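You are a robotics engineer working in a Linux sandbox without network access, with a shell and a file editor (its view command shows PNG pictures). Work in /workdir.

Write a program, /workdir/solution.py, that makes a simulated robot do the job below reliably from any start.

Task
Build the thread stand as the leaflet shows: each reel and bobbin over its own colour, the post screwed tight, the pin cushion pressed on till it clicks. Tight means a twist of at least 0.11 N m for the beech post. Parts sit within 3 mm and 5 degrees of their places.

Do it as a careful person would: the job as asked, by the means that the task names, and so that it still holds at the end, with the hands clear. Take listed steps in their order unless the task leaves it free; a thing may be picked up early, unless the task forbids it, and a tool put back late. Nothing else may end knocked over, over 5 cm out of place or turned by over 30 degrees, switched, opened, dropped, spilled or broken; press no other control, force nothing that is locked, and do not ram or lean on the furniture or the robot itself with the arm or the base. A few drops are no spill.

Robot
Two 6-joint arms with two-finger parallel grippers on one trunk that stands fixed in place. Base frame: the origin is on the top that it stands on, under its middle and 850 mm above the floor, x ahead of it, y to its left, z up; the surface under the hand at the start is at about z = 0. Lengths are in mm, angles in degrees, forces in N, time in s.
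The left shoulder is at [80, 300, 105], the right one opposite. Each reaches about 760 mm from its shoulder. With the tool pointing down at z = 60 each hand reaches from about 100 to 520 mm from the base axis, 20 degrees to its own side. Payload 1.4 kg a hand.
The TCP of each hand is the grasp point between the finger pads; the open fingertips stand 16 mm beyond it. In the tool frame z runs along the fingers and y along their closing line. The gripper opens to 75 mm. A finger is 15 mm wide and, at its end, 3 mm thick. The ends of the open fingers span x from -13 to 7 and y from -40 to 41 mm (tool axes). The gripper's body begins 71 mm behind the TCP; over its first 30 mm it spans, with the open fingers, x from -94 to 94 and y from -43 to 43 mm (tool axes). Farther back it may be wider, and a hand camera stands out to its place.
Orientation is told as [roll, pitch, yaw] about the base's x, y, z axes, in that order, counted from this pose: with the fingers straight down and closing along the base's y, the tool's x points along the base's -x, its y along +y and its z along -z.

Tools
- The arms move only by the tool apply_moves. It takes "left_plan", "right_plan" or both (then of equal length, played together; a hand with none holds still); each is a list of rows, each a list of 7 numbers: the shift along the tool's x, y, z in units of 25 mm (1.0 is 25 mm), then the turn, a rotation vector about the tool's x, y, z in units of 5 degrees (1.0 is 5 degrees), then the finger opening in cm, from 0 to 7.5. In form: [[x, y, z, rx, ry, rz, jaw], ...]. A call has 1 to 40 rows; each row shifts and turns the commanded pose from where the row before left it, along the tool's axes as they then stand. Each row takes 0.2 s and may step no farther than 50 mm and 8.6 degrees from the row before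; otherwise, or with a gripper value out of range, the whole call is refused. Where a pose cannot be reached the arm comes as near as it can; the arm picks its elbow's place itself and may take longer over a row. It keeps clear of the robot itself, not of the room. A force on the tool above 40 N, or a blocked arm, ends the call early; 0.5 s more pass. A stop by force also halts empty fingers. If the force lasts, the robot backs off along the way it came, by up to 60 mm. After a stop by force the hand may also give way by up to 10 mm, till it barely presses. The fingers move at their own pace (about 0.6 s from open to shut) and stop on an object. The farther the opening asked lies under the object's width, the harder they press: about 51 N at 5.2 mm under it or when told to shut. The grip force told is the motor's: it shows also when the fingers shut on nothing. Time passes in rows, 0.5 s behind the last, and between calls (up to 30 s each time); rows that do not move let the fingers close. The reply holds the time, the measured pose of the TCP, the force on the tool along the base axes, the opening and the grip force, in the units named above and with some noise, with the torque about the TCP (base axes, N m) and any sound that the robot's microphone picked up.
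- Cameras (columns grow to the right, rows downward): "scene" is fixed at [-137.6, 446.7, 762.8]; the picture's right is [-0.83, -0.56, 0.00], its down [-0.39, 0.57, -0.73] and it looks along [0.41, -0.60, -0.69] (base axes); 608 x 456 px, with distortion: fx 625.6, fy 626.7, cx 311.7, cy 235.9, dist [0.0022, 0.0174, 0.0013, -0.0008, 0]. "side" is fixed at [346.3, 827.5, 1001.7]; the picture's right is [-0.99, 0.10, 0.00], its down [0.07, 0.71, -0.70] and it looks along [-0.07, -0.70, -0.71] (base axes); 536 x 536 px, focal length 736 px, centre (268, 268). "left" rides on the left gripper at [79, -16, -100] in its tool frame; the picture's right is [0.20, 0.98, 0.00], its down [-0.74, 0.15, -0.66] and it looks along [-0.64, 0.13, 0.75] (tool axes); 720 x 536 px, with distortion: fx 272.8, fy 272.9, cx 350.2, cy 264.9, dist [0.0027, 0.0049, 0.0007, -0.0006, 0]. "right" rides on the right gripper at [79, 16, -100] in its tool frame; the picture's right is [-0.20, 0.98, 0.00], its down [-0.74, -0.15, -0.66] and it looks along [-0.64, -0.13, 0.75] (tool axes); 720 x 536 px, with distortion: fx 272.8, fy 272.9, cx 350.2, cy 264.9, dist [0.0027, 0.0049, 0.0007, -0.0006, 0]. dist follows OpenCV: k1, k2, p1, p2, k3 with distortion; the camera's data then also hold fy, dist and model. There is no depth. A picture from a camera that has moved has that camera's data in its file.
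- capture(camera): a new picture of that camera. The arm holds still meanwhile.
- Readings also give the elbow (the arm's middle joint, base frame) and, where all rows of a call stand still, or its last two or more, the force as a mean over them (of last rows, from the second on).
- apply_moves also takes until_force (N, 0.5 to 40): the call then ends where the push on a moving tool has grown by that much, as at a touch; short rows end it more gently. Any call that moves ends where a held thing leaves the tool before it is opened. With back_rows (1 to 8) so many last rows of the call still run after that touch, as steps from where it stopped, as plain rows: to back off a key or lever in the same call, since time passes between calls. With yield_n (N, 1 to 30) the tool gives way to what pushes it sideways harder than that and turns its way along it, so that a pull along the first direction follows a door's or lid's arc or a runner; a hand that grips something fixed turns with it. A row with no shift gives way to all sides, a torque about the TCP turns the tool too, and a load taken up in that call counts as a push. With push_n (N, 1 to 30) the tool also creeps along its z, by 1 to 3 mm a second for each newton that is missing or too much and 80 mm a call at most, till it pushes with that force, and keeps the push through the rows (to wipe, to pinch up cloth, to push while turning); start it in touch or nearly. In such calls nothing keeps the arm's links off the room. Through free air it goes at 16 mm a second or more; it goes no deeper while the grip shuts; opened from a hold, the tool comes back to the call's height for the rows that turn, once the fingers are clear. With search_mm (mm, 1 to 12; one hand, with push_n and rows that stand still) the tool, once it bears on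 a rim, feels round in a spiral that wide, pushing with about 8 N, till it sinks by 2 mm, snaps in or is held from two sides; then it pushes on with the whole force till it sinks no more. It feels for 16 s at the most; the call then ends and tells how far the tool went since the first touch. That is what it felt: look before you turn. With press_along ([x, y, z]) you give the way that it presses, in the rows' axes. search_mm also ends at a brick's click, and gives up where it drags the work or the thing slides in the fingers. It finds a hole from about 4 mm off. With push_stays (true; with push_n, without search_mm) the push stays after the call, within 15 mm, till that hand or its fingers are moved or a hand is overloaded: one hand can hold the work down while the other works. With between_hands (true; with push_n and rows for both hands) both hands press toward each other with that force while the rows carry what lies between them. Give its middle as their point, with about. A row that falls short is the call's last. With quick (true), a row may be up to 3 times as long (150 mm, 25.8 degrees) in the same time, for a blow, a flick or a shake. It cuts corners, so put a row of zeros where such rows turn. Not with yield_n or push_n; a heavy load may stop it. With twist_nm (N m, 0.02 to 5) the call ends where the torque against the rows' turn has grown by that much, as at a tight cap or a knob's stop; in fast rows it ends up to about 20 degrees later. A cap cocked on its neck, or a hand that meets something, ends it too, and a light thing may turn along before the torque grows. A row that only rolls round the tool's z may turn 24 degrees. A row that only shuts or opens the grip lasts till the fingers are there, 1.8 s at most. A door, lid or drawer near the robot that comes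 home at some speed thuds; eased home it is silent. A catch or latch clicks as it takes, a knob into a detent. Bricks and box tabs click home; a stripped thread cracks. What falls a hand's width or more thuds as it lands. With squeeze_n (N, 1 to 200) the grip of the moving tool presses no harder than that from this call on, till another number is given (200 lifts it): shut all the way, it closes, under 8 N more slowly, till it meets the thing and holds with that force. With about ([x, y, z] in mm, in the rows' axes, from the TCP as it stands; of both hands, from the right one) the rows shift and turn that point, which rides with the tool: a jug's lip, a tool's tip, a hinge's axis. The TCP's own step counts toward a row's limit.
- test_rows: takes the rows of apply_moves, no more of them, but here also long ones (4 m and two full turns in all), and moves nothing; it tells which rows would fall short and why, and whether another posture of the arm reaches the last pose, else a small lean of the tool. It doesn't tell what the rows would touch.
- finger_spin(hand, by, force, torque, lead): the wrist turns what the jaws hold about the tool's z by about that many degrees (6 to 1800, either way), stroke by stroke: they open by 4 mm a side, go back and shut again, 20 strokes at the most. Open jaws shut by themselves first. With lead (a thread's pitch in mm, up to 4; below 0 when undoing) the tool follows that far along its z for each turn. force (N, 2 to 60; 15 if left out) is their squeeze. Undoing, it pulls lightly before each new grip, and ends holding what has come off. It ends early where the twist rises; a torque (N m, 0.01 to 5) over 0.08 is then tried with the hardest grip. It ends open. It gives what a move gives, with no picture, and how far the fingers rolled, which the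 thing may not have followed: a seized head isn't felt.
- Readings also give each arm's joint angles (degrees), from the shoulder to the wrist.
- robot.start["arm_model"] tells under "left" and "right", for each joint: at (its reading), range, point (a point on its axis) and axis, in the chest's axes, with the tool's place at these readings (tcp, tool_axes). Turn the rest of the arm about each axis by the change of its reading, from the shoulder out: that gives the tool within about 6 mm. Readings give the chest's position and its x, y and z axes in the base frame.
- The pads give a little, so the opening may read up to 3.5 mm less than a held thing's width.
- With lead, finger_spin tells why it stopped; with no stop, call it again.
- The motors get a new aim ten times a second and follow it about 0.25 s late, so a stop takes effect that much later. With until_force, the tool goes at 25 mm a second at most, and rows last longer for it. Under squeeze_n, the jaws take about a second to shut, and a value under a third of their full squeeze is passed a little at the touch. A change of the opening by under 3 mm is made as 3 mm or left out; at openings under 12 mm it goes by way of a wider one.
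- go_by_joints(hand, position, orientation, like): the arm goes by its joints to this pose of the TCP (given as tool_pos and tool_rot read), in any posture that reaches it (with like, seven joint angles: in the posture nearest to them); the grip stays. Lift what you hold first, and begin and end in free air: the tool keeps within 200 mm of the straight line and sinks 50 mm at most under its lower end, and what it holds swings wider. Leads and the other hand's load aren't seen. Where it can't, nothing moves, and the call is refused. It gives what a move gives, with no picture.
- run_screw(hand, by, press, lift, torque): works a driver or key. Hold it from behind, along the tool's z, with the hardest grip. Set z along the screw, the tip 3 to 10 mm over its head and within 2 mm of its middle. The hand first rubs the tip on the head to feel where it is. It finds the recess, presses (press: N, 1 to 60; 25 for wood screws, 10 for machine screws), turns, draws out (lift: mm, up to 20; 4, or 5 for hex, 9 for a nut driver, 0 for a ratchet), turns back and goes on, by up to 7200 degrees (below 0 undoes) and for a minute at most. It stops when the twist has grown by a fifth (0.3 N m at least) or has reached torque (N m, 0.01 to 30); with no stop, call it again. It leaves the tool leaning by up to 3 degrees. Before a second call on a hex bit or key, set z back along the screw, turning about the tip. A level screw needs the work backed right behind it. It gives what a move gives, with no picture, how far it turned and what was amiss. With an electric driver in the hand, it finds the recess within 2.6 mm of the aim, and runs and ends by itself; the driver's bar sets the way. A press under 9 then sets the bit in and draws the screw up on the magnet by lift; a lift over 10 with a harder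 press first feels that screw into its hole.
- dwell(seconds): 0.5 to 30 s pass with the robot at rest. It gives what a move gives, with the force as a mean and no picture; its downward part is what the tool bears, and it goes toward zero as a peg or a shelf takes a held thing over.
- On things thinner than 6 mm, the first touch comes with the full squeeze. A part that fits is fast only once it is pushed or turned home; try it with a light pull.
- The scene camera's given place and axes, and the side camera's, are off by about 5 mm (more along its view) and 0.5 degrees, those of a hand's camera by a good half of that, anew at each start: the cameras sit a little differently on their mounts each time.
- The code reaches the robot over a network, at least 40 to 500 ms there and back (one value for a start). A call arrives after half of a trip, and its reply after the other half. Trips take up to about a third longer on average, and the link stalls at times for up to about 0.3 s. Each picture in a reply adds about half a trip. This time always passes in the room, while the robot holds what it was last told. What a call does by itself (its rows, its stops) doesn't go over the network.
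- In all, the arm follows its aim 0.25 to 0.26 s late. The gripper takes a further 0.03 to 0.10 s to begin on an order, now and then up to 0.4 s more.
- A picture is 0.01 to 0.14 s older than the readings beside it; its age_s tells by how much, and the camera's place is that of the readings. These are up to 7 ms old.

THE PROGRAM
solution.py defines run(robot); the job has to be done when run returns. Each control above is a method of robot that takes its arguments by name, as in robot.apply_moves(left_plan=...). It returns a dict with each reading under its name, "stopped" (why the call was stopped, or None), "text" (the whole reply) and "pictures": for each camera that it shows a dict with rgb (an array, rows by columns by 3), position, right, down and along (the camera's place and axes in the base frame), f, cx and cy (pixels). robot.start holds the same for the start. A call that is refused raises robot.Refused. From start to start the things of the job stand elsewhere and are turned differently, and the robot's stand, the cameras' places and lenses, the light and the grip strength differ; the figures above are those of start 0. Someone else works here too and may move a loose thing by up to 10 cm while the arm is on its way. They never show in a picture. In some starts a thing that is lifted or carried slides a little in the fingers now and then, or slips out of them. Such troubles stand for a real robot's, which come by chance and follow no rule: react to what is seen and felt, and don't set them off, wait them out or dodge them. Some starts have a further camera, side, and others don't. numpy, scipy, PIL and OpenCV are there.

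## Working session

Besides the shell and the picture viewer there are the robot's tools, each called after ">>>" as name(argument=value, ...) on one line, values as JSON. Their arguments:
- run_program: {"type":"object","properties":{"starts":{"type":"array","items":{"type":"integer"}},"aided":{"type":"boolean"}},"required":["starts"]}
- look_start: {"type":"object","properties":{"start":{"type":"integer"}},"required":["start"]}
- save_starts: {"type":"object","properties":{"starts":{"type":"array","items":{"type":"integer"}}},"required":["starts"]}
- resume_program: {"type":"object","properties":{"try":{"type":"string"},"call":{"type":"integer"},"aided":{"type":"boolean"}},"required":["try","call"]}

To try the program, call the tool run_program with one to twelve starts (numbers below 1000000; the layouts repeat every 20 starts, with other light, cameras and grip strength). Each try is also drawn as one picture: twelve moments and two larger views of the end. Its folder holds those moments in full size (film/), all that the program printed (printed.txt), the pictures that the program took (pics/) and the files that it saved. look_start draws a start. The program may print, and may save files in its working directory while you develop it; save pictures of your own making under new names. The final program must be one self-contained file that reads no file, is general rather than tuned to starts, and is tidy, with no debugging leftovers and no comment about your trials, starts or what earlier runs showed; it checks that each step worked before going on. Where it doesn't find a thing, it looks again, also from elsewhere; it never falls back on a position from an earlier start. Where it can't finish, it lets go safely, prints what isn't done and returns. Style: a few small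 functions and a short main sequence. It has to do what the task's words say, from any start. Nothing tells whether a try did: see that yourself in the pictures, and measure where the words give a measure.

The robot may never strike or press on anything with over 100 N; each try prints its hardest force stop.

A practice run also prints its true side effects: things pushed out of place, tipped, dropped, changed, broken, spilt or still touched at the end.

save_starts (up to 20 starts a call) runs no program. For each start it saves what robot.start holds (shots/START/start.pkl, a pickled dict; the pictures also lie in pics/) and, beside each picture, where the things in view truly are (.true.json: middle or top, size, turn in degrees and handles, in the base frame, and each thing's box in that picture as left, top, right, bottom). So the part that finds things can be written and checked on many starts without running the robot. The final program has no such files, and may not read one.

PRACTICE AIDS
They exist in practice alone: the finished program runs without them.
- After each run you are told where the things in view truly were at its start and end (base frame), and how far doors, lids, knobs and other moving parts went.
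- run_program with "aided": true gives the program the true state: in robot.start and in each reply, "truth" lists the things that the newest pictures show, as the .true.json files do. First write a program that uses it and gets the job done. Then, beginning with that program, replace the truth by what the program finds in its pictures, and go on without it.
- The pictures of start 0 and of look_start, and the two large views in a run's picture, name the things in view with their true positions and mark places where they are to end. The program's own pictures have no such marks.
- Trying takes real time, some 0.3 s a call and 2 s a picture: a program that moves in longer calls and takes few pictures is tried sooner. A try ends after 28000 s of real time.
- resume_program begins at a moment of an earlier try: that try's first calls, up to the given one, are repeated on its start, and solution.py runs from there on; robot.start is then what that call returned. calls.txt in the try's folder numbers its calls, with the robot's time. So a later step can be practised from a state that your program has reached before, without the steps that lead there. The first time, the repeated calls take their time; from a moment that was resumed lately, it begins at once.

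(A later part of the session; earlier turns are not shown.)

```bash
cd /workdir; cat runs/027_start21/dev.txt | cut -c1-260 | head -150
```

```text
53 errors [[-0.4, -0.5, -0.8, 1.7, -1.9, 4.5], [0.5, -1.1, -1.3, 1.6, 0.6, -2.6]] 14
53 == wood post left (12, 0, 0) [267. 211.   4.]
55    see wood post 0.5 139 True [5, 5, 2, 0.7, 0.7, 0.01] [-6.7  1.6 -0.8  0.1 -0. ]
85  lined [ 0.9 -0.8  7.1] lean 1.1 err (array([-1.1, -0.6, -0.1]), 0)
86  lowered [-1.7  2.7 -7.7] [-1.8, 0.6, 2.4]
87    see wood post 0.57 106 False [0.1, 0.3, 3, 0.1, 0.05, 0.01] [-0. -0.  0.  0. -0.]
87    see wood post 0.71 106 True [6, 0.6, 8, 0.5, 6, 0.01] [ 1.2 -0.1 -0.7 -0.1 -0.5]
97  spin (360.0, False)
103  spin (360.0, False)
109  spin (360.0, False)
115  spin (360.0, False)
121  spin (100.0, True)
127  spin (5.0, True)
129  confirmed [-0.  -0.   0.  -0.3  0.2] 0.76
129 == brass spindle over the green ring right (17, -12, 0) [337. 101.   8.]
157  lined [1.  0.7 6.6] lean 1.1 err (array([ 0.5,  0.6, -1.3]), 1)
158  lowered [-0.3 -0.3 -9.6] [-1.6, -0.8, -0.8]
162  lowered [  0.    0.2 -19.3] [0.2, -1.1, 3.6]
165  confirmed [-0.5 -0.4  0.3  0.2 -0.1] 0.9
165 == brass spindle over the yellow ring left (12, 0, 0) [337. 147.   8.]
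198  lined [ 0.6 -0.2  4.3] lean 0.7 err (array([-0.1, -0.3,  0.4]), 0)
199  lowered [ -0.5   1.  -10.2] [-0.6, 0.9, -0.4]
203  lowered [ -0.7   0.6 -18. ] [-0.9, 0.8, 3.1]
206  confirmed [-0.2  0.3  0.  -0.9 -1.1] 0.83
206 == brass spindle over the blue ring left (12, 0, 0) [337. 191.   8.]
239  lined [ 0.7 -0.9  8.1] lean 1.1 err (array([ 2.2, -0.3, -0.4]), 1)
240  lowered [-0.4  1.  -3. ] [-1.2, 4.1, 2.4]
242  lowered [-0.5  0.4  9.1] [1.1, -3.9, -0.3]
254  lined [ 0.4 -1.4  6.4] lean 1.2 err (array([-0.9, -0.1, -0.1]), 1)
255  lowered [-0.4  0.4 -8.4] [0.5, 1.3, 0.5]
256    see brass spindle 0.5 45 False [0.1, 0.3, 3, 0.1, 0.05, 0.01] [-0. -0. -0. -0.  0.]
256    see brass spindle 0.47 42 False [6, 0.6, 8, 0.5, 6, 0.01] [-0. -0. -0. -0.  0.]
259  lowered [ -0.4   0.8 -18.1] [-1.5, 3.0, 2.4]
262  confirmed [-0.6  0.5 -0.5  0.1  0.3] 0.83
262 == brass spindle over the red ring left (22, 0, 0) [337. 236.   8.]
281  lined [ 0.7 -1.4  9.2] lean 2.0 err (array([ 0.3,  0.1, -0.1]), 1)
282  lowered [ -0.7   0.4 -10.6] [-0.7, 0.6, 0.6]
283    see brass spindle 0.57 48 False [0.1, 0.3, 3, 0.1, 0.05, 0.01] [-0. -0.  0. -0. -0.]
283    see brass spindle 0.5 46 False [6, 0.6, 8, 0.5, 6, 0.01] [-0. -0.  0. -0. -0.]
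286  lowered [ -0.2   0.3 -18. ] [-1.4, 1.8, 2.8]
289  confirmed [-0.3 -0.2  0.1 -0.1  0. ] 0.71
289 == green reel over the green ring right (17, 60, 12) [ 322. -247.    4.]
305    see green reel 0.55 169 True [4, 0.6, 4, 0.5, 0.5, 0.01] [ 0.2 -0.1 -0.3  0.1  0.1]
305    see green reel 0.54 169 True [4, 0.6, 4, 0.5, 0.5, 0.01] [ 0.  -0.  -0.1  0.   0. ]
310  lined [ 0.1 -0.1  6.2] lean 1.0 err (array([ 0.9,  0.6, -0. ]), 1)
311  lowered [-0.1 -0.4 -9.2] [-0.7, -0.7, 0.5]
315  lowered [ -1.1  -0.1 -61.9] [-1.3, -1.4, 3.0]
318  confirmed [-0.5  0.3  0.5 -0.2 -0.5] 0.61
318 == yellow reel over the yellow ring right (12, -36, 36) [ 322. -349.    4.]
339  lined [0.2 0.1 4.1] lean 1.1 err (array([ 1.1,  0.8, -0.8]), 1)
340  lowered [ 0.  -0.2 -9.8] [-1.1, -1.9, -0.8]
344  lowered [ -1.6  -0.7 -63.2] [-1.9, -1.7, 2.3]
347  confirmed [-0.6 -0.5 -0.   0.4 -0.2] 0.73
347 == blue reel over the blue ring right (22, 0, 0) [ 320. -196.    4.]
367  lined [-0.5  0.5  7.6] lean 1.6 err (array([-0.2,  0.3, -0.1]), 2)
368  lowered [ -1.4  -0.  -10.5] [1.1, -0.9, 0.5]
372  lowered [ -0.8  -1.1 -61.2] [-3.1, -1.0, 5.2]
375  confirmed [-0.2 -0.6  0.2  0.1 -0.1] 0.68
375 == red reel over the red ring right (28, 0, -24) [ 322. -298.    4.]
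397  lined [ 0.7 -0.5  8.6] lean 1.5 err (array([0.3, 0.4, 0.7]), 1)
398  lowered [ 0.3 -0.7 -9.8] [-0.7, -0.5, -0.3]
402  lowered [ -0.6  -0.9 -61.5] [-0.8, -2.0, 4.6]
405  confirmed [ 0.7  0.  -0.1  0.1 -0.4] 0.65
405 == green bobbin over the green ring right (12, 0, 0) [ 252. -299.    4.]
408    see green bobbin 0.0 102 False [5, 5, 2, 0.7, 0.7, 0.01] [0. 0. 0. 0. 0.]
408 FAILED the green bobbin is not where it was []
432  looked round [295. -56.  28.] [('green bobbin', [317.0, -234.0, 4.0]), ('yellow bobbin', [251.0, -198.0, 4.0]), ('blue bobbin', [252.0, -350.0, 4.0]), ('red bobbin', [252.0, -249.0, 4.0]), ('purple cushion', [260.0, 128.0, 4.0])]
432 == green bobbin over the green ring right (12, 0, 0) [ 317. -234.    4.]
444    see green bobbin 0.54 72 True [4, 0.6, 4, 0.5, 0.5, 0.01] [ 1.4 -0.  -0.7 -0.   0. ]
444    see green bobbin 0.54 72 True [4, 0.6, 4, 0.5, 0.5, 0.01] [ 0.3 -0.  -0.3 -0.   0. ]
456    see green bobbin 0.51 69 True [0.1, 0.3, 3, 0.1, 0.05, 0.01] [ 0.  0. -0. -0.  0.]
456    see green bobbin 0.51 69 True [0.1, 0.3, 3, 0.1, 0.05, 0.01] [ 0.  0.  0. -0.  0.]
456  lined [-0.4  0.4  7.1] lean 1.4 err (array([ 2.4,  0.3, -0.2]), 1)
457  lowered [-0.2  0.5 -4.3] [-2.5, -2.0, 3.0]
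474  pressed False [  0.2   0.8 -20.9] [-0.3, -0.5, 2.9] [(115.8, 9.0), (112.3, 9.8), (109.5, 9.7), (105.9, 10.9), (102.9, 10.4), (100.0, 10.2), (99.8, 12.1), (99.3, 17.2), (98.8, 20.6), (97.2, 23.1), (98.7, 21.1), (94.3, 26.1), (98.7, 21.2), (92.5, 29.8), (97
475    see green bobbin 0.53 42 True [0.1, 0.3, 3, 0.1, 0.05, 0.01] [ 0.   0.   0.1 -0.   0. ]
475    see green bobbin 0.52 42 True [0.1, 0.3, 3, 0.1, 0.05, 0.01] [ 0.  0. -0. -0.  0.]
478  confirmed [0.2 0.  0.1 0.2 0.1] 0.71
478 == yellow bobbin over the yellow ring right (12, 0, 0) [ 251. -198.    4.]
493    see foot 0.52 686 True [3, 3, 2, 1, 1, 1] [ 0.1 -0.   0.8 -0.1 -0.2]
498    see foot 0.52 655 True [3, 3, 2, 1, 1, 1] [ 0.6 -0.4 -0.4 -0.1 -0.1]
498  lined [-0.2  0.5  7.1] lean 1.1 err (array([ 1.6,  0.3, -0.4]), 1)
499  lowered [-0.3  0.5 -5.1] [-1.6, -0.8, 2.3]
512  pressed False [ -0.2   0.3 -21.7] [1.1, 1.1, 2.8] [(129.5, -0.8), (0, 0), (117.2, 2.3), (116.9, 6.3), (109.3, 8.2), (102.9, 8.7), (99.4, 13.2), (99.4, 13.0), (98.9, 16.8), (98.3, 15.2), (98.4, 17.5), (96.9, 23.1), (97.0, 22.2), (91.7, 25.5), (96.4, 23.7),
513    see foot 0.49 613 True [3, 3, 2, 1, 1, 1] [-1.2 -0.  -0.7 -0.1  0.4]
516    see foot 0.52 659 True [3, 3, 2, 1, 1, 1] [ 0.1  0.1  0.3 -0.1  0.1]
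516  confirmed [ 0.2 -0.1  0.1  0.6  0.3] 0.7
516 == blue bobbin over the blue ring right (12, 0, 0) [ 252. -350.    4.]
536  lined [0.4 0.1 7.4] lean 1.8 err (array([ 1.1,  0.4, -0.9]), 2)
537  lowered [ 0.5  0.4 -7.3] [-1.0, -1.1, 2.9]
551  pressed False [  0.2   1.9 -20.9] [-0.5, 0.9, 5.4] [(0, 0), (113.9, 2.9), (109.1, 3.8), (103.4, 4.6), (100.6, 9.3), (100.4, 10.1), (100.2, 14.2), (99.8, 17.8), (99.2, 22.3), (96.0, 21.0), (99.1, 19.4), (96.1, 23.9), (96.2, 22.9), (94.6, 26.0), (94.4, 25.5
552    see blue bobbin 0.48 53 True [0.1, 0.3, 3, 0.1, 0.05, 0.01] [ 0.  -0.   0.3  0.   0. ]
552    see blue bobbin 0.45 53 True [0.1, 0.3, 3, 0.1, 0.05, 0.01] [-0. -0. -0.  0.  0.]
555  confirmed [ 0.4  0.4  0.7 -0.1 -0.1] 0.7
555 == red bobbin over the red ring right (12, 0, 0) [ 252. -249.    4.]
585  lined [ 0.1 -0.7  7.7] lean 1.2 err (array([1.1, 0.5, 0.6]), 1)
586  lowered [-0.2 -0.6 -4.4] [-1.7, -2.6, 2.5]
602  pressed False [ -0.4   1.  -21.3] [0.9, 1.6, 4.3] [(119.0, 6.8), (115.1, 9.5), (112.5, 9.4), (107.4, 9.5), (101.8, 9.6), (101.4, 13.9), (100.6, 16.2), (100.2, 20.8), (98.4, 23.6), (100.1, 20.3), (98.7, 23.1), (98.5, 23.4), (97.3, 24.8), (94.4, 26.3), (96.
603    see red bobbin 0.39 41 False [0.1, 0.3, 3, 0.1, 0.05, 0.01] [0. 0. 0. 0. 0.]
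603    see red bobbin 0.79 56 True [6, 0.6, 8, 0.5, 6, 0.01] [-1.9  0.2  1.7 -0.   3.5]
606  confirmed [ 0.4  0.1  0.1 -0.3 -0.3] 0.62
606 == purple cushion right (12, -12, 0) [260. 128.   4.]
609    see purple cushion 0.51 107 True [5, 5, 2, 0.7, 0.7, 0.01] [-0.2  2.7  3.6  0.  -0. ]
612    see purple cushion 0.24 118 False [2, 2, 1, 0.5, 0.5, 0.01] [ 0. -0.  0. -0. -0.]
612 FAILED the purple cushion is not where it was []
636  looked round [296. -56.  28.] [('purple cushion', [260.0, 128.0, 4.0])]
636 == purple cushion right (12, -12, 0) [260. 128.   4.]
642    see purple cushion 0.27 117 False [2, 2, 1, 0.5, 0.5, 0.01] [ 0.  0.  0. -0.  0.]
642 FAILED the purple cushion is not where it was []
666  looked round [296. -56.  28.] [('purple cushion', [260.0, 129.0, 4.0])]
666 == purple cushion right (12, -12, 0) [260. 129.   4.]
669    see purple cushion 0.55 107 True [5, 5, 2, 0.7, 0.7, 0.01] [ 0.1  0.5  3.2  0.  -0. ]
672    see purple cushion 0.27 116 False [2, 2, 1, 0.5, 0.5, 0.01] [ 0.  0. -0. -0.  0.]
672 FAILED the purple cushion is not where it was []
696  looked round [296. -57.  28.] [('purple cushion', [260.0, 128.0, 4.0])]
696 == purple cushion right (12, -12, 0) [260. 128.   4.]
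702    see purple cushion 0.21 119 False [2, 2, 1, 0.5, 0.5, 0.01] [0. 0. 0. 0. 0.]
702 FAILED the purple cushion is not where it was []
726  looked round [296. -56.  28.] [('purple cushion', [260.0, 128.0, 4.0])]
726 == purple cushion right (12, -12, 0) [260. 128.   4.]
732    see purple cushion 0.23 119 False [2, 2, 1, 0.5, 0.5, 0.01] [ 0.  0.  0.  0. -0.]
732 FAILED the purple cushion is not where it was []
```

```bash
cd /workdir; cat runs/027_start30/dev.txt | cut -c1-200 | head -75
```

```text
47 errors [[-0.5, -0.7, -0.3, -0.9, 0.6, 4.1], [1.2, -0.5, -1.6, -1.9, 1.3, -1.5]] 14
47 == wood post right (22, 0, 0) [277. 161.   4.]
49    see wood post 0.46 141 True [5, 5, 2, 0.7, 0.7, 0.01] [-0.6  0.1  0.7  0.1  0.4]
58    see wood post 0.18 106 False [4, 0.6, 4, 0.5, 0.5, 0.01] [-0.  0.  0. -0. -0.]
58    see wood post 0.17 118 False [6, 0.6, 8, 0.5, 6, 0.01] [-0.  0.  0. -0. -0.]
61    see wood post 0.17 116 False [4, 0.6, 4, 0.5, 0.5, 0.01] [-0.  0. -0.  0. -0.]
61    see wood post 0.24 114 False [6, 0.6, 8, 0.5, 6, 0.01] [-0.  0. -0.  0. -0.]
72    see wood post 0.11 106 False [0.1, 0.3, 3, 0.1, 0.05, 0.01] [ 0.  0.  0. -0. -0.]
72    see wood post 0.15 115 False [6, 0.6, 8, 0.5, 6, 0.01] [ 0.  0.  0. -0. -0.]
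72  lined [0.7 0.8 6.4] lean 1.7 err (array([ 3.4,  0.7, -0.1]), 3)
73  lowered [-0.9 -0.8 -2.8] [-2.1, -2.1, 5.7]
74    see wood post 0.21 106 False [0.1, 0.3, 3, 0.1, 0.05, 0.01] [ 0.  0.  0. -0.  0.]
74    see wood post 0.21 112 False [6, 0.6, 8, 0.5, 6, 0.01] [ 0.  0.  0. -0.  0.]
75  lowered [-0.8 -0.2  8.7] [1.6, 0.4, 0.0]
85    see wood post 0.11 106 False [0.1, 0.3, 3, 0.1, 0.05, 0.01] [-0.  0.  0. -0. -0.]
85    see wood post 0.16 117 False [6, 0.6, 8, 0.5, 6, 0.01] [-0.  0.  0. -0. -0.]
95    see wood post 0.11 106 False [0.1, 0.3, 3, 0.1, 0.05, 0.01] [-0. -0.  0.  0. -0.]
95    see wood post 0.17 117 False [6, 0.6, 8, 0.5, 6, 0.01] [-0. -0.  0.  0. -0.]
95  lined [1.  1.1 8.4] lean 2.0 err (array([0.5, 0.6, 0.4]), 3)
96  lowered [-0.1 -0.  -0.5] [-2.6, -2.7, 7.5]
97    see wood post 0.15 106 False [0.1, 0.3, 3, 0.1, 0.05, 0.01] [ 0.  0. -0. -0. -0.]
97    see wood post 0.27 122 False [6, 0.6, 8, 0.5, 6, 0.01] [ 0.  0. -0. -0. -0.]
98  lowered [0.8 1.  8.1] [1.6, 1.1, 0.1]
100    see wood post 0.12 106 False [0.1, 0.3, 3, 0.1, 0.05, 0.01] [-0.  0.  0. -0. -0.]
100    see wood post 0.18 119 False [6, 0.6, 8, 0.5, 6, 0.01] [-0.  0.  0. -0. -0.]
100  lined [0.9 1.1 7.3] lean 1.5 err (array([0.9, 0.5, 0.5]), 3)
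101  lowered [-0.   0.1 -0.7] [-1.9, -2.4, 8.0]
102    see wood post 0.2 106 False [0.1, 0.3, 3, 0.1, 0.05, 0.01] [ 0.  0.  0. -0.  0.]
102    see wood post 0.25 122 False [6, 0.6, 8, 0.5, 6, 0.01] [ 0.  0.  0. -0.  0.]
103  lowered [0.9 1.1 8.1] [2.2, 0.3, 0.8]
108    see wood post 0.14 106 False [0.1, 0.3, 3, 0.1, 0.05, 0.01] [ 0. -0.  0. -0. -0.]
108    see wood post 0.21 118 False [6, 0.6, 8, 0.5, 6, 0.01] [ 0. -0.  0. -0. -0.]
108  lined [2.  0.6 7.2] lean 1.3 err (array([0.9, 1. , 0.4]), 3)
109  lowered [ 1.2 -0.2 -0.6] [-2.2, -1.7, 6.7]
110    see wood post 0.19 106 False [0.1, 0.3, 3, 0.1, 0.05, 0.01] [-0.  0.  0. -0.  0.]
110    see wood post 0.29 122 False [6, 0.6, 8, 0.5, 6, 0.01] [-0.  0.  0. -0.  0.]
111  lowered [1.8 0.4 7.1] [1.4, 1.4, 0.3]
114    see wood post 0.15 104 False [0.1, 0.3, 3, 0.1, 0.05, 0.01] [-0.  0.  0. -0.  0.]
114    see wood post 0.17 122 False [6, 0.6, 8, 0.5, 6, 0.01] [-0.  0.  0. -0.  0.]
132    see wood post 0.21 106 False [0.1, 0.3, 3, 0.1, 0.05, 0.01] [ 0.  0.  0. -0.  0.]
132    see wood post 0.27 120 False [6, 0.6, 8, 0.5, 6, 0.01] [ 0.  0.  0. -0.  0.]
132  lined [-0.4  1.1  5.7] lean 0.6 err (array([0.1, 0.5, 0.5]), 2)
133  lowered [-0.2  1.1 -0.7] [-1.9, -0.8, 6.8]
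134    see wood post 0.36 107 False [0.1, 0.3, 3, 0.1, 0.05, 0.01] [ 0.  0.  0. -0.  0.]
134    see wood post 0.37 119 False [6, 0.6, 8, 0.5, 6, 0.01] [ 0.  0.  0. -0.  0.]
135  lowered [0.5 2.8 7.1] [0.4, 1.1, -0.1]
138    see wood post 0.32 107 False [0.1, 0.3, 3, 0.1, 0.05, 0.01] [0. 0. 0. 0. 0.]
138    see wood post 0.36 117 False [6, 0.6, 8, 0.5, 6, 0.01] [0. 0. 0. 0. 0.]
138  lined [1.7 1.3 6.3] lean 0.7 err (array([1.4, 0.2, 0.9]), 2)
139  lowered [ 1.9  1.6 -0.5] [-2.7, -1.1, 7.4]
140    see wood post 0.41 102 False [0.1, 0.3, 3, 0.1, 0.05, 0.01] [ 0.  0.  0. -0.  0.]
140    see wood post 0.51 110 False [6, 0.6, 8, 0.5, 6, 0.01] [ 0.  0.  0. -0.  0.]
141  lowered [2.9 2.8 8.4] [1.3, 2.1, 0.2]
146    see wood post 0.34 107 False [0.1, 0.3, 3, 0.1, 0.05, 0.01] [-0. -0.  0. -0. -0.]
146    see wood post 0.42 109 False [6, 0.6, 8, 0.5, 6, 0.01] [-0. -0.  0. -0. -0.]
146  lined [ 0.3 -0.1  6.6] lean 0.3 err (array([1.1, 0.2, 1. ]), 3)
147  lowered [ 0.2 -0.1 -0.2] [-2.6, -1.3, 6.0]
148    see wood post 0.37 102 False [0.1, 0.3, 3, 0.1, 0.05, 0.01] [ 0.  0.  0. -0. -0.]
148    see wood post 0.43 108 False [6, 0.6, 8, 0.5, 6, 0.01] [ 0.  0.  0. -0. -0.]
149  lowered [1.8 1.5 7.8] [1.8, 1.1, -0.1]
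169    see wood post 0.32 106 False [0.1, 0.3, 3, 0.1, 0.05, 0.01] [ 0.  0.  0. -0.  0.]
169    see wood post 0.39 121 False [6, 0.6, 8, 0.5, 6, 0.01] [ 0.  0.  0. -0.  0.]
172    see wood post 0.31 106 False [0.1, 0.3, 3, 0.1, 0.05, 0.01] [ 0.  0. -0. -0.  0.]
172    see wood post 0.37 120 False [6, 0.6, 8, 0.5, 6, 0.01] [ 0.  0. -0. -0.  0.]
177    see wood post 0.31 106 False [0.1, 0.3, 3, 0.1, 0.05, 0.01] [ 0.  0.  0. -0. -0.]
177    see wood post 0.41 121 False [6, 0.6, 8, 0.5, 6, 0.01] [ 0.  0.  0. -0. -0.]
180    see wood post 0.31 106 False [0.1, 0.3, 3, 0.1, 0.05, 0.01] [-0. -0. -0.  0. -0.]
180    see wood post 0.4 120 False [6, 0.6, 8, 0.5, 6, 0.01] [-0. -0. -0.  0. -0.]
180  lined [0.4 1.3 6.5] lean 0.2 err (array([ 1.5, -0.1,  1.3]), 4)
181  lowered [-0.3  0.6 -0.5] [-2.3, -2.4, 8.0]
182    see wood post 0.38 102 False [0.1, 0.3, 3, 0.1, 0.05, 0.01] [-0.  0.  0.  0. -0.]
182    see wood post 0.43 107 False [6, 0.6, 8, 0.5, 6, 0.01] [-0.  0.  0.  0. -0.]
183  lowered [0.9 1.8 8.6] [1.6, 0.4, 0.2]
188    see wood post 0.3 106 False [0.1, 0.3, 3, 0.1, 0.05, 0.01] [ 0.  0.  0. -0. -0.]
188    see wood post 0.42 123 False [6, 0.6, 8, 0.5, 6, 0.01] [ 0.  0.  0. -0. -0.]
```

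```bash
cd /workdir && ls && wc -l src/*.py && cat mk.sh
```

```text
__pycache__
arm0.py
cache
drift.py
drift2.py
e1.py
fing.pkl
fing.py
kin.py
kk.py
lagdata.py
lib.py
mk.sh
mont.py
offplan.py
ov.py
pf.py
pf2.py
pf3.py
pf4.py
pics
pnp.pkl
pnp.py
rl.py
runs
sends.py
shots
solution.py
src
src_old1
src_old2
src_old3
st.py
start0
sv.py
t.py
t1.py
t10.py
t11.py
t12.py
t13.py
t2.py
t3.py
t4.py
t5.py
t6.py
t7.py
t8.py
t9.py
v
vis0.py
x0.py
x1.py
x10.py
x11.py
x12.py
x2.py
x3.py
x4.py
x5.py
x6.py
x7.py
x8.py
x9.py
xc.py
   89 src/a_geo.py
  157 src/b_shapes.py
  251 src/c_vision.py
  319 src/d_arm.py
  142 src/e_bench.py
  218 src/f_job.py
  167 src/g_steps.py
   13 src/h_main.py
  147 src/z_dev.py
 1503 total
#!/bin/bash
# mk.sh main.py [run dir with survey.pkl | run:checkpoint ...] -> dev solution.py ; lib.py for offline use
cd /workdir; cat src/[a-y]_*.py > lib.py; m=$1; shift
python3 - "$@" > /tmp/cal.txt <<'P'
import sys,pickle
C={};S=None
for d in sys.argv[1:]:
    if ':' in d:
        d,n=d.split(':');S=pickle.load(open(f'runs/{d}/states.pkl','rb'))[n];print('resume after',S[0],'calls',file=sys.stderr)
    else:
        k,c=pickle.load(open(f'runs/{d}/survey.pkl','rb'));C[k]=c
print('CACHE = '+repr(C));print('STATE = '+repr(S))
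P
cat lib.py $m /tmp/cal.txt src/z_dev.py > solution.py; python3 -m py_compile solution.py
```

```bash
cd /workdir && cat src/a_geo.py src/b_shapes.py src/c_vision.py
```

```text
"""Builds the thread stand: post, spindles, reels, bobbins, pin cushion.

Every part is a turned shape of known profile. The hand cameras fit these shapes to the edges in
their pictures; that calibrates the arms and guides each pick and each insertion.
Lengths are in mm, angles in degrees; a pose is a 4 x 4 matrix.
"""
import copy
import itertools
from collections import Counter, namedtuple

import cv2
import numpy as np
from scipy.optimize import least_squares
from scipy.spatial import ConvexHull

inv, norm = np.linalg.inv, np.linalg.norm
UP = np.array([0.0, 0.0, 1.0])


class Failed(Exception):
    """A step did not work."""


# ---------------------------------------------------------------- geometry

def turn(vector):
    """Rotation matrix of a rotation vector."""
    return cv2.Rodrigues(np.radians(np.asarray(vector, float)))[0]


def turn_of(R):
    """Rotation vector of a rotation matrix."""
    v = np.array([R[2, 1] - R[1, 2], R[0, 2] - R[2, 0], R[1, 0] - R[0, 1]]) / 2
    return np.degrees(v * np.arctan2(norm(v), (np.trace(R) - 1) / 2) / max(norm(v), 1e-12))


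def pose(place=(0, 0, 0), R=np.eye(3)):
    T = np.eye(4)
    T[:3, :3], T[:3, 3] = R, place
    return T


def carry(T, points):
    return np.asarray(points, float) @ T[:3, :3].T + T[:3, 3]


def nudged(T, step):
    """T shifted and turned along its own axes."""
    return T @ pose(step[:3], turn(step[3:]))


def step_to(A, B):
    """The step for which nudged(A, step) is B."""
    D = inv(A) @ B
    return np.r_[D[:3, 3], turn_of(D[:3, :3])]


def shifted(T, shift):
    return pose(T[:3, 3] + shift, T[:3, :3])


def raised(T, height):
    return shifted(T, UP * height)


def between(A, B, pace):
    """Poses on the straight way from A to B, at most pace apart, ending with B."""
    shift, swing = B[:3, 3] - A[:3, 3], turn_of(A[:3, :3].T @ B[:3, :3])
    count = int(max(norm(shift) / pace, norm(swing) / (pace / 3))) + 1
    return [pose(A[:3, 3] + share * shift, A[:3, :3] @ turn(share * swing)) for share in np.arange(1, count + 1) / count]


def lean_of(T):
    return np.degrees(np.arccos(np.clip(T[2, 2], -1, 1)))


def bearing(v):
    return np.degrees(np.arctan2(v[1], v[0]))


def circle(n):
    a = np.arange(n) * 2 * np.pi / n
    return np.c_[np.cos(a), np.sin(a), np.zeros(n)]


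def hand_axes(yaw, tilt):
    """Fingers down, closing level; tilt swings the fingertips forward."""
    return turn([0, 0, yaw]) @ turn([0, -tilt, 0]) @ np.diag([-1.0, 1.0, -1.0])


# ---------------------------------------------------------------- the parts

# Profiles as (radius, height, surface up to the next point); "own" is the part's colour.
PROFILES = {
    "reel": [(4.1, 0, "wood"), (15.3, 0, "wood"), (15.3, 2.6, "wood"), (14.65, 2.6, "own"), (14.65, 39.4, "wood"),
             (15.3, 39.4, "wood"), (15.3, 41.7, "shiny"), (4.1, 41.7, None)],
    "bobbin": [(4.15, 0, "own"), (10.25, 0, "own"), (9.8, 5.8, "own"), (10.25, 11.6, "shiny"), (4.15, 11.6, None)],
    "spindle": [(0, 0, "shiny"), (2.3, 0, "shiny"), (2.9, 1, "shiny"), (2.9, 18, "own"), (7.17, 18, "own"),
                (7.17, 26.6, "own"), (2.8, 26.6, "own"), (2.8, 85.8, "own"), (1.4, 89, "own"), (0, 89, None)],
    "post": [(0, 0, "own"), (13.3, 0, "own"), (13.3, 21.6, "own"), (8.85, 30.7, "own"), (8.85, 58, "own"),
             (13.3, 66.4, "own"), (13.3, 95.9, "own"), (4.9, 95.9, "own"), (4.9, 106.3, "own"), (3.9, 107.3, "own"),
             (0, 107.3, None)],
    "cushion": [(0, 0, "wood"), (22, 0, "wood"), (22, 15.5, "wood"), (21, 15.5, "own"), (23.2, 19.5, "own"),
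                (22.5, 24.5, "own"), (20.5, 29.5, "own"), (10, 34.5, "own"), (0, 36, None)],
    "ring": [(8, 0, None), (22.5, 0, None), (22.5, 0.01, "own"), (8, 0.01, None)],
}
# Hue range and least saturation of each surface.
COLOURS = {"red": (-20, 12, 0.3), "yellow": (39, 62, 0.5), "green": (80, 170, 0.2), "blue": (195, 240, 0.2),
           "purple": (250, 305, 0.25), "brass": (30, 56, 0.62), "wood": (18, 42, 0.25), "shiny": (0, 361, -1)}
RINGS = {"green": (48, -48), "yellow": (48, 48), "blue": (-48, -48), "red": (-48, 48)}
FOOT_TOP = 27.6     # the level of the coloured rings
TRAY_FLOOR = 4.0
RACK_FLOOR = 8.0
PIN_LENGTH = 18.0

# A finger's outline as its camera sees it, from the back of the finger round the tip (tool frame).
FINGER_OUTLINE = np.array([[6.2, 23.7, -50], [6.2, 7.5, -11], [6.2, 2.7, 16], [6.2, 0, 16], [-6.6, 0, 16],
                           [-41.5, 1.4, -25]])


class Block:
    """A convex solid."""

    def __init__(self, corners):
        self.faces = ConvexHull(corners).equations

    def distance(self, points):
        return (points @ self.faces[:, :3].T + self.faces[:, 3]).max(-1)


def box(xs, ys, zs):
    return Block(list(itertools.product(xs, ys, zs)))


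def finger_block(*sections):
    """A piece of a finger between sections given as (z, least x, thickness)."""
    return Block([(x, y, z) for z, far, thick in sections for x in (far, 6.2) for y in (0, thick)])


FINGER = [finger_block((16, -6.6, 2.7), (-11, -30, 7.5)), finger_block((-11, -30, 7.5), (-35, -53, 17.5)),
          finger_block((-35, -53, 17.5), (-57, -96, 27)), box((-96, 16), (-45, 30), (-80, -57))]
BODY = box((-96, 30), (-45, 45), (-200, -71))
CAMERA = box((30, 98), (-38, 38), (-200, -76))


class Gripper:
    """The gripper as a solid."""

    def __init__(self, T, opening, solids=(BODY,)):
        self.pose, self.opening, self.solids = T, opening, solids

    def distance(self, points, gap=True):
        """Roughly how far the points lie outside; without gap, the room between the fingers counts as filled."""
        p = carry(inv(self.pose), points)
        q = p.copy()
        q[..., 1] = np.maximum(np.abs(p[..., 1]) - self.opening / 2, -np.inf if gap else 0)
        return np.min([b.distance(q) for b in FINGER] + [b.distance(p) for b in self.solids], 0)


class Part:
    """A turned part; its pose has the origin under its middle and z along its axis."""

    def __init__(self, kind, colour, T=None):
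        self.kind, self.colour, self.pose = kind, colour, T
        self.name = f"{colour} {kind}"
        self.profile = np.array([p[:2] for p in PROFILES[kind]], float)
        self.surfaces = [colour if p[2] == "own" else p[2] for p in PROFILES[kind]]
        self.radius, self.height = self.profile.max(0)
        self.sunk = PIN_LENGTH if kind == "spindle" else 0.0

    def distance(self, points):
        """Roughly how far the points lie outside of the part."""
        p = carry(inv(self.pose), points)
        r, z = self.profile[1:-1].T
        side = np.hypot(p[..., 0], p[..., 1]) - np.interp(p[..., 2], z + np.arange(len(z)) * 1e-6, r)
        return np.maximum(side, np.abs(p[..., 2] - self.height / 2) - self.height / 2)

    def skin(self):
        """Points on the part's surface."""
        r, z = self.profile[1:-1].T
        rings = [np.interp(h, z + np.arange(len(z)) * 1e-6, r) * circle(12) + h * UP
                 for h in np.linspace(0.1, self.height - 0.1, int(self.height / 6) + 2)]
        return carry(self.pose, np.vstack(rings))

    def outline(self, eye):
        """Contours seen from eye, as points, points a little outward of them, tangents and surfaces."""
        eye = carry(inv(self.pose), eye)
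        along = np.roll(self.profile, -1, 0) - self.profile
        along /= np.maximum(norm(along, axis=1, keepdims=True), 1e-9)
        rows = []
        for i, (r, z) in enumerate(self.profile):
            u = circle(int(16 + 2 * r))
            points = r * u + z * UP
            facing = [((eye - points) * (along[j, 1] * u - along[j, 0] * UP)).sum(1) > 0 for j in (i - 1, i)]
            convex = along[i - 1, 0] * along[i, 1] - along[i - 1, 1] * along[i, 0] > 0
            unlike = self.surfaces[i - 1] != self.surfaces[i]
            for j, side, sign in ((i - 1, 0, 1), (i, 1, -1)):
                seen = facing[side] & np.where(facing[1 - side], unlike, convex)
                outward = sign * (along[j, 0] * u + along[j, 1] * UP)
                if r > 0 and self.surfaces[j]:
                    rows += [(p, o, np.cross(UP, p), self.surfaces[j]) for p, o in zip(points[seen], outward[seen])]
            if self.surfaces[i] and abs(along[i, 1]) > 0.05:
                rows += self.flanks(i, along[i], eye)
        return [row for row in rows if row[0][2] >= self.sunk]

    def flanks(self, i, along, eye):
        """The two lines on which the eye's rays graze the cone from profile point i to the next."""
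        start, end = self.profile[i:i + 2]
        cosine = (start[0] + along[0] / along[1] * (eye[2] - start[1])) / max(norm(eye[:2]), 1e-6)
        count = int(norm(end - start) / 2.5)
        if abs(cosine) > 0.95 or count < 1:
            return []
        rows = []
        for sign in (-1, 1):
            u = turn([0, 0, bearing(eye) + sign * np.degrees(np.arccos(cosine))])[:, 0]
            for r, z in start + np.outer((np.arange(count) + 0.5) / count, end - start):
                rows.append((r * u + z * UP, along[1] * u - along[0] * UP, along[0] * u + along[1] * UP,
                             self.surfaces[i]))
        return rows


class Stand:
    """The foot with the parts mounted so far, whose poses count from the middle of its top."""
    kind = name = "foot"
    block = box((-78, 78), (-78, 78), (-FOOT_TOP, -0.5))

    def __init__(self, T=None, parts=()):
        self.pose, self.parts = T, list(parts)

    def distance(self, points):
        p = carry(inv(self.pose), points)
        return np.min([solid.distance(p) for solid in [self.block, *self.parts]], 0)

    def has(self, kind, T):
        """Whether a mounted part of this kind is at T."""
        return any(p.kind == kind and norm(carry(self.pose, p.pose[:3, 3]) - T[:3, 3]) < 20 for p in self.parts)

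    def skin(self):
        return carry(self.pose, np.vstack([UP * 13] + [part.skin() for part in self.parts]))

    def outline(self, eye):
        rows = [(np.r_[place, 0] + r * u, sign * u, np.cross(UP, u), colour) for colour, place in RINGS.items()
                for r, sign in ((22.5, 1), (8.03, -1)) for u in circle(int(12 + 2 * r))]
        for part in self.parts:
            rows += [(point + part.pose[:3, 3], *rest) for point, *rest in part.outline(carry(inv(self.pose), eye))]
        return rows

# ---------------------------------------------------------------- seeing

Outline = namedtuple("Outline", "points pixels normals surfaces")
Sighting = namedtuple("Sighting", "pose weight score count")
NOT_SEEN = Sighting(None, None, 0.0, 0)
ROUGHLY = np.array([20, 20, 15, 4, 4, 4.0])
WORK_MIDDLE, WORK_REACH = np.array([280, 0]), np.array([200, 600])


class View:
    """One picture, with the pose of its camera and the gripper that stands in it."""

    def __init__(self, picture):
        self.pose = self.gripper = None
        self.rgb = picture["rgb"].astype(np.float32)
        self.focal = np.array([picture["f"], picture.get("fy", picture["f"])])
        self.centre = np.array([picture["cx"], picture["cy"]])
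        self.dist = np.array(picture.get("dist", np.zeros(5)), float)
        smooth = cv2.GaussianBlur(self.rgb, (0, 0), 0.7)
        self.tones = np.log(smooth + 25)
        hue, saturation, value = cv2.split(cv2.cvtColor(smooth / 255, cv2.COLOR_RGB2HSV))
        self.masks = {name: (((hue - low) % 360 < high - low) & (saturation > least) & (value > 0.12)) * np.uint8(255)
                      for name, (low, high, least) in COLOURS.items()}

    def pixels(self, points, camera=None):
        p = carry(inv(self.pose if camera is None else camera), points)
        x, y = np.moveaxis(p[..., :2] / np.maximum(p[..., 2:], 1), -1, 0)
        k1, k2, p1, p2, k3 = self.dist
        r = x * x + y * y
        g = 1 + r * (k1 + r * (k2 + r * k3)) + 2 * p1 * y + 2 * p2 * x
        return np.stack([x * g + p2 * r, y * g + p1 * r], -1) * self.focal + self.centre

    def on_level(self, pixels, z):
        """The points at height z that the pixels show."""
        flat = cv2.undistortPoints(((pixels - self.centre) / self.focal).reshape(-1, 1, 2), np.eye(3), self.dist)
        rays = np.c_[flat[:, 0], np.ones(len(flat))] @ self.pose[:3, :3].T
        return self.pose[:3, 3] + rays * (z - self.pose[2, 3]) / np.minimum(rays[:, 2:], -1e-3)

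    def shows(self, pixels, margin=6):
        return ((pixels > margin) & (pixels < np.array(self.rgb.shape[1::-1]) - 1 - margin)).all(-1)

    def normals(self, points, tangents, outward=None):
        """Pixels of the points, and unit normals there to the tangents."""
        pixels = self.pixels(points)
        t = self.pixels(points + 0.01 * tangents) - pixels
        normals = t[..., ::-1] * [1, -1] / np.maximum(norm(t, axis=-1, keepdims=True), 1e-9)
        if outward is not None:
            normals *= np.sign((normals * (self.pixels(points + 0.01 * outward) - pixels)).sum(-1, keepdims=True))
        return pixels, normals

    def outline(self, thing, others):
        """The part of a thing's outline that nothing hides."""
        points, outward, tangents, surfaces = contour(thing, self.pose[:3, 3], [self.gripper, *others])
        R = thing.pose[:3, :3]
        pixels, normals = self.normals(carry(thing.pose, points), tangents @ R.T, outward @ R.T)
        seen = self.shows(pixels)
        return Outline(points[seen], pixels[seen], normals[seen], surfaces[seen])

    def matches(self, pixels, surfaces):
        """Whether each row of pixels shows the colour of its surface."""
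        result = np.zeros(pixels.shape[:2])
        for name in set(surfaces):
            result[surfaces == name] = sample(self.masks[name], pixels[surfaces == name]) / 255
        return result

    def evidence(self, pixels, normals, surfaces):
        """How well an outline suits the picture (0 to 1), for each column of places of its points."""
        inner, outer = pixels - 2 * normals, pixels + 2 * normals
        strength = np.minimum(contrast(sample(self.tones, outer) - sample(self.tones, inner)) / 0.25, 1)
        return (strength * self.matches(inner, surfaces) * (1 - 0.3 * self.matches(outer, surfaces))).mean(0)


def contour(thing, eye, others):
    """The points of a thing's outline that are in sight from eye, in its own frame."""
    points, outward, tangents, surfaces = map(np.array, zip(*thing.outline(eye)))
    world, seen = carry(thing.pose, points), np.ones(len(points), bool)
    rays = world[:, None] + (eye - world)[:, None] * np.linspace(0.1, 0.9, 50)[:, None] ** 2
    for solid in {thing, *others}:
        seen[seen] = solid.distance(rays[seen]).min(1) > (-0.2 if solid is thing else 0.8)
    return points[seen], outward[seen], tangents[seen], surfaces[seen]


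def contrast(jump):
    grey = jump.mean(-1)
    return np.hypot(0.6 * grey, 1.2 * norm(jump - grey[..., None], axis=-1))


def sample(image, pixels):
    pixels = pixels.astype(np.float32)
    return cv2.remap(image, pixels[..., 0], pixels[..., 1], cv2.INTER_LINEAR, borderMode=cv2.BORDER_REPLICATE)


def find_edges(view, pixels, normals, reach, merit):
    """How far along each normal the best edge lies, and how clear it is (0 to 1)."""
    steps = np.arange(-reach - 2, reach + 2.1, 0.5)
    lines = pixels[:, None] + steps[:, None] * normals[:, None]
    side = normals[:, None, ::-1] * [0.7, -0.7]
    colours = (sample(view.rgb, lines - side) + sample(view.rgb, lines) + sample(view.rgb, lines + side)) / 3
    jump = np.log(colours[:, 6:-2] + 25) - np.log(colours[:, 2:-6] + 25)
    quality = merit(jump, steps[4:-4])
    best = (quality * np.exp(-0.5 * (steps[4:-4] / reach) ** 2)).argmax(1)
    rows = np.arange(len(best))
    window = colours[rows[:, None], best[:, None] + np.arange(9)]
    contrast = window[:, 0] - window[:, -1]
    share = ((window - window[:, -1:]) * contrast[:, None]).sum(2) / ((contrast ** 2).sum(1)[:, None] + 1e-6)
    offsets = steps[best] + 0.5 * np.clip(share, -0.1, 1.1).sum(1) - 0.25
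    return offsets, np.clip((quality[rows, best] - 0.06) / 0.2, 0, 1)


def colour_edges(view, outline, reach):
    """Edges at which the outline's own colour ends."""
    def merit(jump, steps):
        inside, outside = (view.matches(outline.pixels[:, None] + (steps[:, None] + d) * outline.normals[:, None],
                                        outline.surfaces) for d in (-1.8, 1.8))
        return contrast(jump) * (0.15 + 0.85 * inside) * (1 - 0.4 * outside)
    return find_edges(view, outline.pixels, outline.normals, reach, merit)


def fit_step(project, pixels, normals, offsets, clarity, step, spread, blur):
    """The step, of the given spread, that best lays projected points on the found edges."""
    edges = pixels + offsets[:, None] * normals

    def misses(x):
        return ((project(x) - edges) * normals).sum(1)
    for _ in range(6):
        miss = misses(step)
        slope = np.array([misses(step + 1e-3 * e) - miss for e in np.eye(6)]).T / 1e-3
        weights = clarity / (1 + (miss / blur) ** 2) ** 2 / (0.7 + blur) ** 2
        weight = slope.T @ (slope * weights[:, None])
        step = step - np.linalg.solve(weight + np.diag(spread ** -2), slope.T @ (weights * miss) + step / spread ** 2)
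    return step, weight, clarity * (np.abs(misses(step)) < 1.2)


def best_shift(view, outline, reach):
    """The shift in the picture that suits the outline best."""
    grid = np.array(list(itertools.product(np.arange(-reach, reach + 0.1, 1.5), repeat=2)))
    merit = view.evidence(outline.pixels[:, None] + grid, outline.normals[:, None], outline.surfaces)
    return grid[(merit - 0.03 * (norm(grid, axis=1) / reach) ** 2).argmax()]


def sight(view, thing, spread, others=(), search=0):
    """Where the picture shows a thing that is thought to be at thing.pose, give or take spread."""
    guess, step, spread = thing.pose, np.zeros(6), np.array(spread, float)
    try:
        for reach, blur in ((search, 0), (4, 2.0), (2.5, 1.0), (1.5, 0.5)):
            if reach == 0:
                continue
            thing.pose = nudged(guess, step)
            outline = view.outline(thing, others)
            if len(outline.points) < 12:
                return NOT_SEEN
            if blur:
                offsets, clarity = colour_edges(view, outline, reach)
            else:
                offsets, clarity = outline.normals @ best_shift(view, outline, reach), np.ones(len(outline.points))
            step, weight, hits = fit_step(lambda x: view.pixels(carry(nudged(guess, x), outline.points)),
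                                          outline.pixels, outline.normals, offsets, clarity, step, spread,
                                          blur or reach)
        own = view.matches((outline.pixels - 2 * outline.normals)[:, None], outline.surfaces)[:, 0]
        return Sighting(nudged(guess, step), weight, (np.minimum(2 * hits, 1) * own).mean(), len(hits))
    finally:
        thing.pose = guess


def find_mount(views, mount):
    """The camera's true pose on the gripper, from the outline of the open fingers."""
    counts = (14, 8, 1, 4, 14)
    line = np.vstack([a + np.outer(np.arange(1, n + 1) / (n + 1), b - a)
                      for a, b, n in zip(FINGER_OUTLINE, FINGER_OUTLINE[1:], counts)])
    runs = np.repeat(np.diff(FINGER_OUTLINE, axis=0), counts, 0)
    line[:, 1] += views[0].opening / 2
    points, tangents = np.vstack([line, line * [1, -1, 1]]), np.vstack([-runs, runs * [1, -1, 1]])
    view = copy.copy(views[0])
    view.pose, view.rgb = mount, np.max([v.rgb for v in views], 0)
    pixels, normals = view.normals(points, tangents)
    grid = np.array(list(itertools.product(range(-9, 10), range(-9, 10), range(-12, 13, 3)))) @ mount[:3, :3].T
    grey = np.log(cv2.GaussianBlur(view.rgb.mean(2), (0, 0), 1.5) + 20)
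    moved = view.pixels(points - grid[:, None])
    gain = np.clip(sample(grey, moved + 2.5 * normals) - sample(grey, moved - 2.5 * normals), -0.3, 0.5)
    step = np.r_[grid[gain.sum(1).argmax()] @ mount[:3, :3], 0, 0, 0]
    for reach in (5, 3, 2, 1.5):
        view.pose = nudged(mount, step)
        pixels, normals = view.normals(points, tangents)
        offsets, clarity = find_edges(view, pixels, normals, reach, lambda jump, _: 0.6 * jump.mean(2))
        step, _, hits = fit_step(lambda x: view.pixels(points, nudged(mount, x)), pixels, normals, offsets,
                                 clarity, step, np.array([9, 9, 9, 0.6, 0.6, 0.6]), reach / 3)
    if hits.mean() < 0.5:
        raise Failed("the hand camera does not show its fingers")
    return nudged(mount, step)


def likely_places(view, part, floor, count):
    """The places on a floor at which an upright part suits the picture best."""
    eye = view.pose[:3, 3]
    wide = cv2.dilate(view.masks[part.colour], np.ones((17, 17) if part.kind == "ring" else (7, 7)))
    pixels = 2.0 * np.argwhere(wide[::2, ::2])[:, ::-1]
    places = view.on_level(np.r_[pixels, [[0, 0]]], floor + part.height / 2)[:-1] - UP * part.height / 2
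    places = places[(np.abs(places[:, :2] - WORK_MIDDLE) < WORK_REACH).all(1)]
    away = places[:, :2] - eye[:2]
    ranges, merit = norm(away, axis=1), np.zeros(len(places))
    for band in np.unique(ranges[ranges < 450] // 30):
        here = ranges // 30 == band
        part.pose = pose([eye[0] + 30 * band + 15, eye[1], floor])
        *vectors, surfaces = (a[::2] for a in contour(part, eye, []))
        x, y = (away[here] / ranges[here, None]).T
        axes = np.array([[x, y, 0 * x], [-y, x, 0 * x], [0 * x, 0 * x, 0 * x + 1]], np.float32)
        points, outward, tangents = (np.einsum("pi,ijn->pnj", v, axes) for v in vectors)
        merit[here] = view.evidence(*view.normals(points + places[here], tangents, outward), surfaces)
    best = []
    while len(best) < count and merit.max(initial=0) > 0.25:
        best.append(places[merit.argmax()])
        merit[norm(places - best[-1], axis=1) < 20] = 0
    return best


def candidates(view, part, floor, spread, count=3, guesses=()):
    """Sightings of upright parts like this one anywhere on a floor, or at the guessed places."""
    found = []
    for place, search in [(p, 0) for p in likely_places(view, part, floor, count)] + [(p, 6) for p in guesses]:
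        part.pose = pose(place)
        found.append(sight(view, part, spread, search=search))
    return sorted((s for s in found if s.score > 0.35), key=lambda s: -s.score)


def find_foot(view, mounted):
    """Looks for the foot anywhere in the picture, by pairs of its rings."""
    rings = [(np.array(at), view.on_level(view.pixels(s.pose[:3, 3]), FOOT_TOP)[0, :2]) for colour, at in RINGS.items()
             for s in candidates(view, Part("ring", colour), FOOT_TOP, [20, 20, 20, 4, 4, 0.01])]
    best = NOT_SEEN
    for (a, seen_a), (b, seen_b) in itertools.combinations(rings, 2):
        if abs(norm(seen_a - seen_b) - norm(a - b)) < 0.15 * norm(a - b):
            R = turn([0, 0, bearing(seen_a - seen_b) - bearing(a - b)])
            foot = Stand(pose(np.r_[(seen_a + seen_b) / 2 - R[:2, :2] @ (a + b) / 2, FOOT_TOP], R), mounted)
            foot.pose = align_rings(view, foot, rings, ROUGHLY)
            best = max(best, sight(view, foot, ROUGHLY), key=lambda s: s.score * s.count)
            if best.score > 0.75 and best.count > 150:
                break
    return best


def align_rings(view, foot, rings, spread):
    """The foot's pose that lays its rings on the ones that were seen near them."""
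    near = [(np.r_[at, 0], view.pixels(np.r_[seen, FOOT_TOP])) for at, seen in rings
            if norm(carry(foot.pose, np.r_[at, 0])[:2] - seen) < 25]
    points, pixels = map(np.array, zip(*near))

    def misses(x):
        return np.r_[(view.pixels(carry(nudged(foot.pose, x), points)) - pixels).ravel(), x / spread]
    return nudged(foot.pose, least_squares(misses, np.zeros(6), diff_step=None, x_scale=1.0).x)
```

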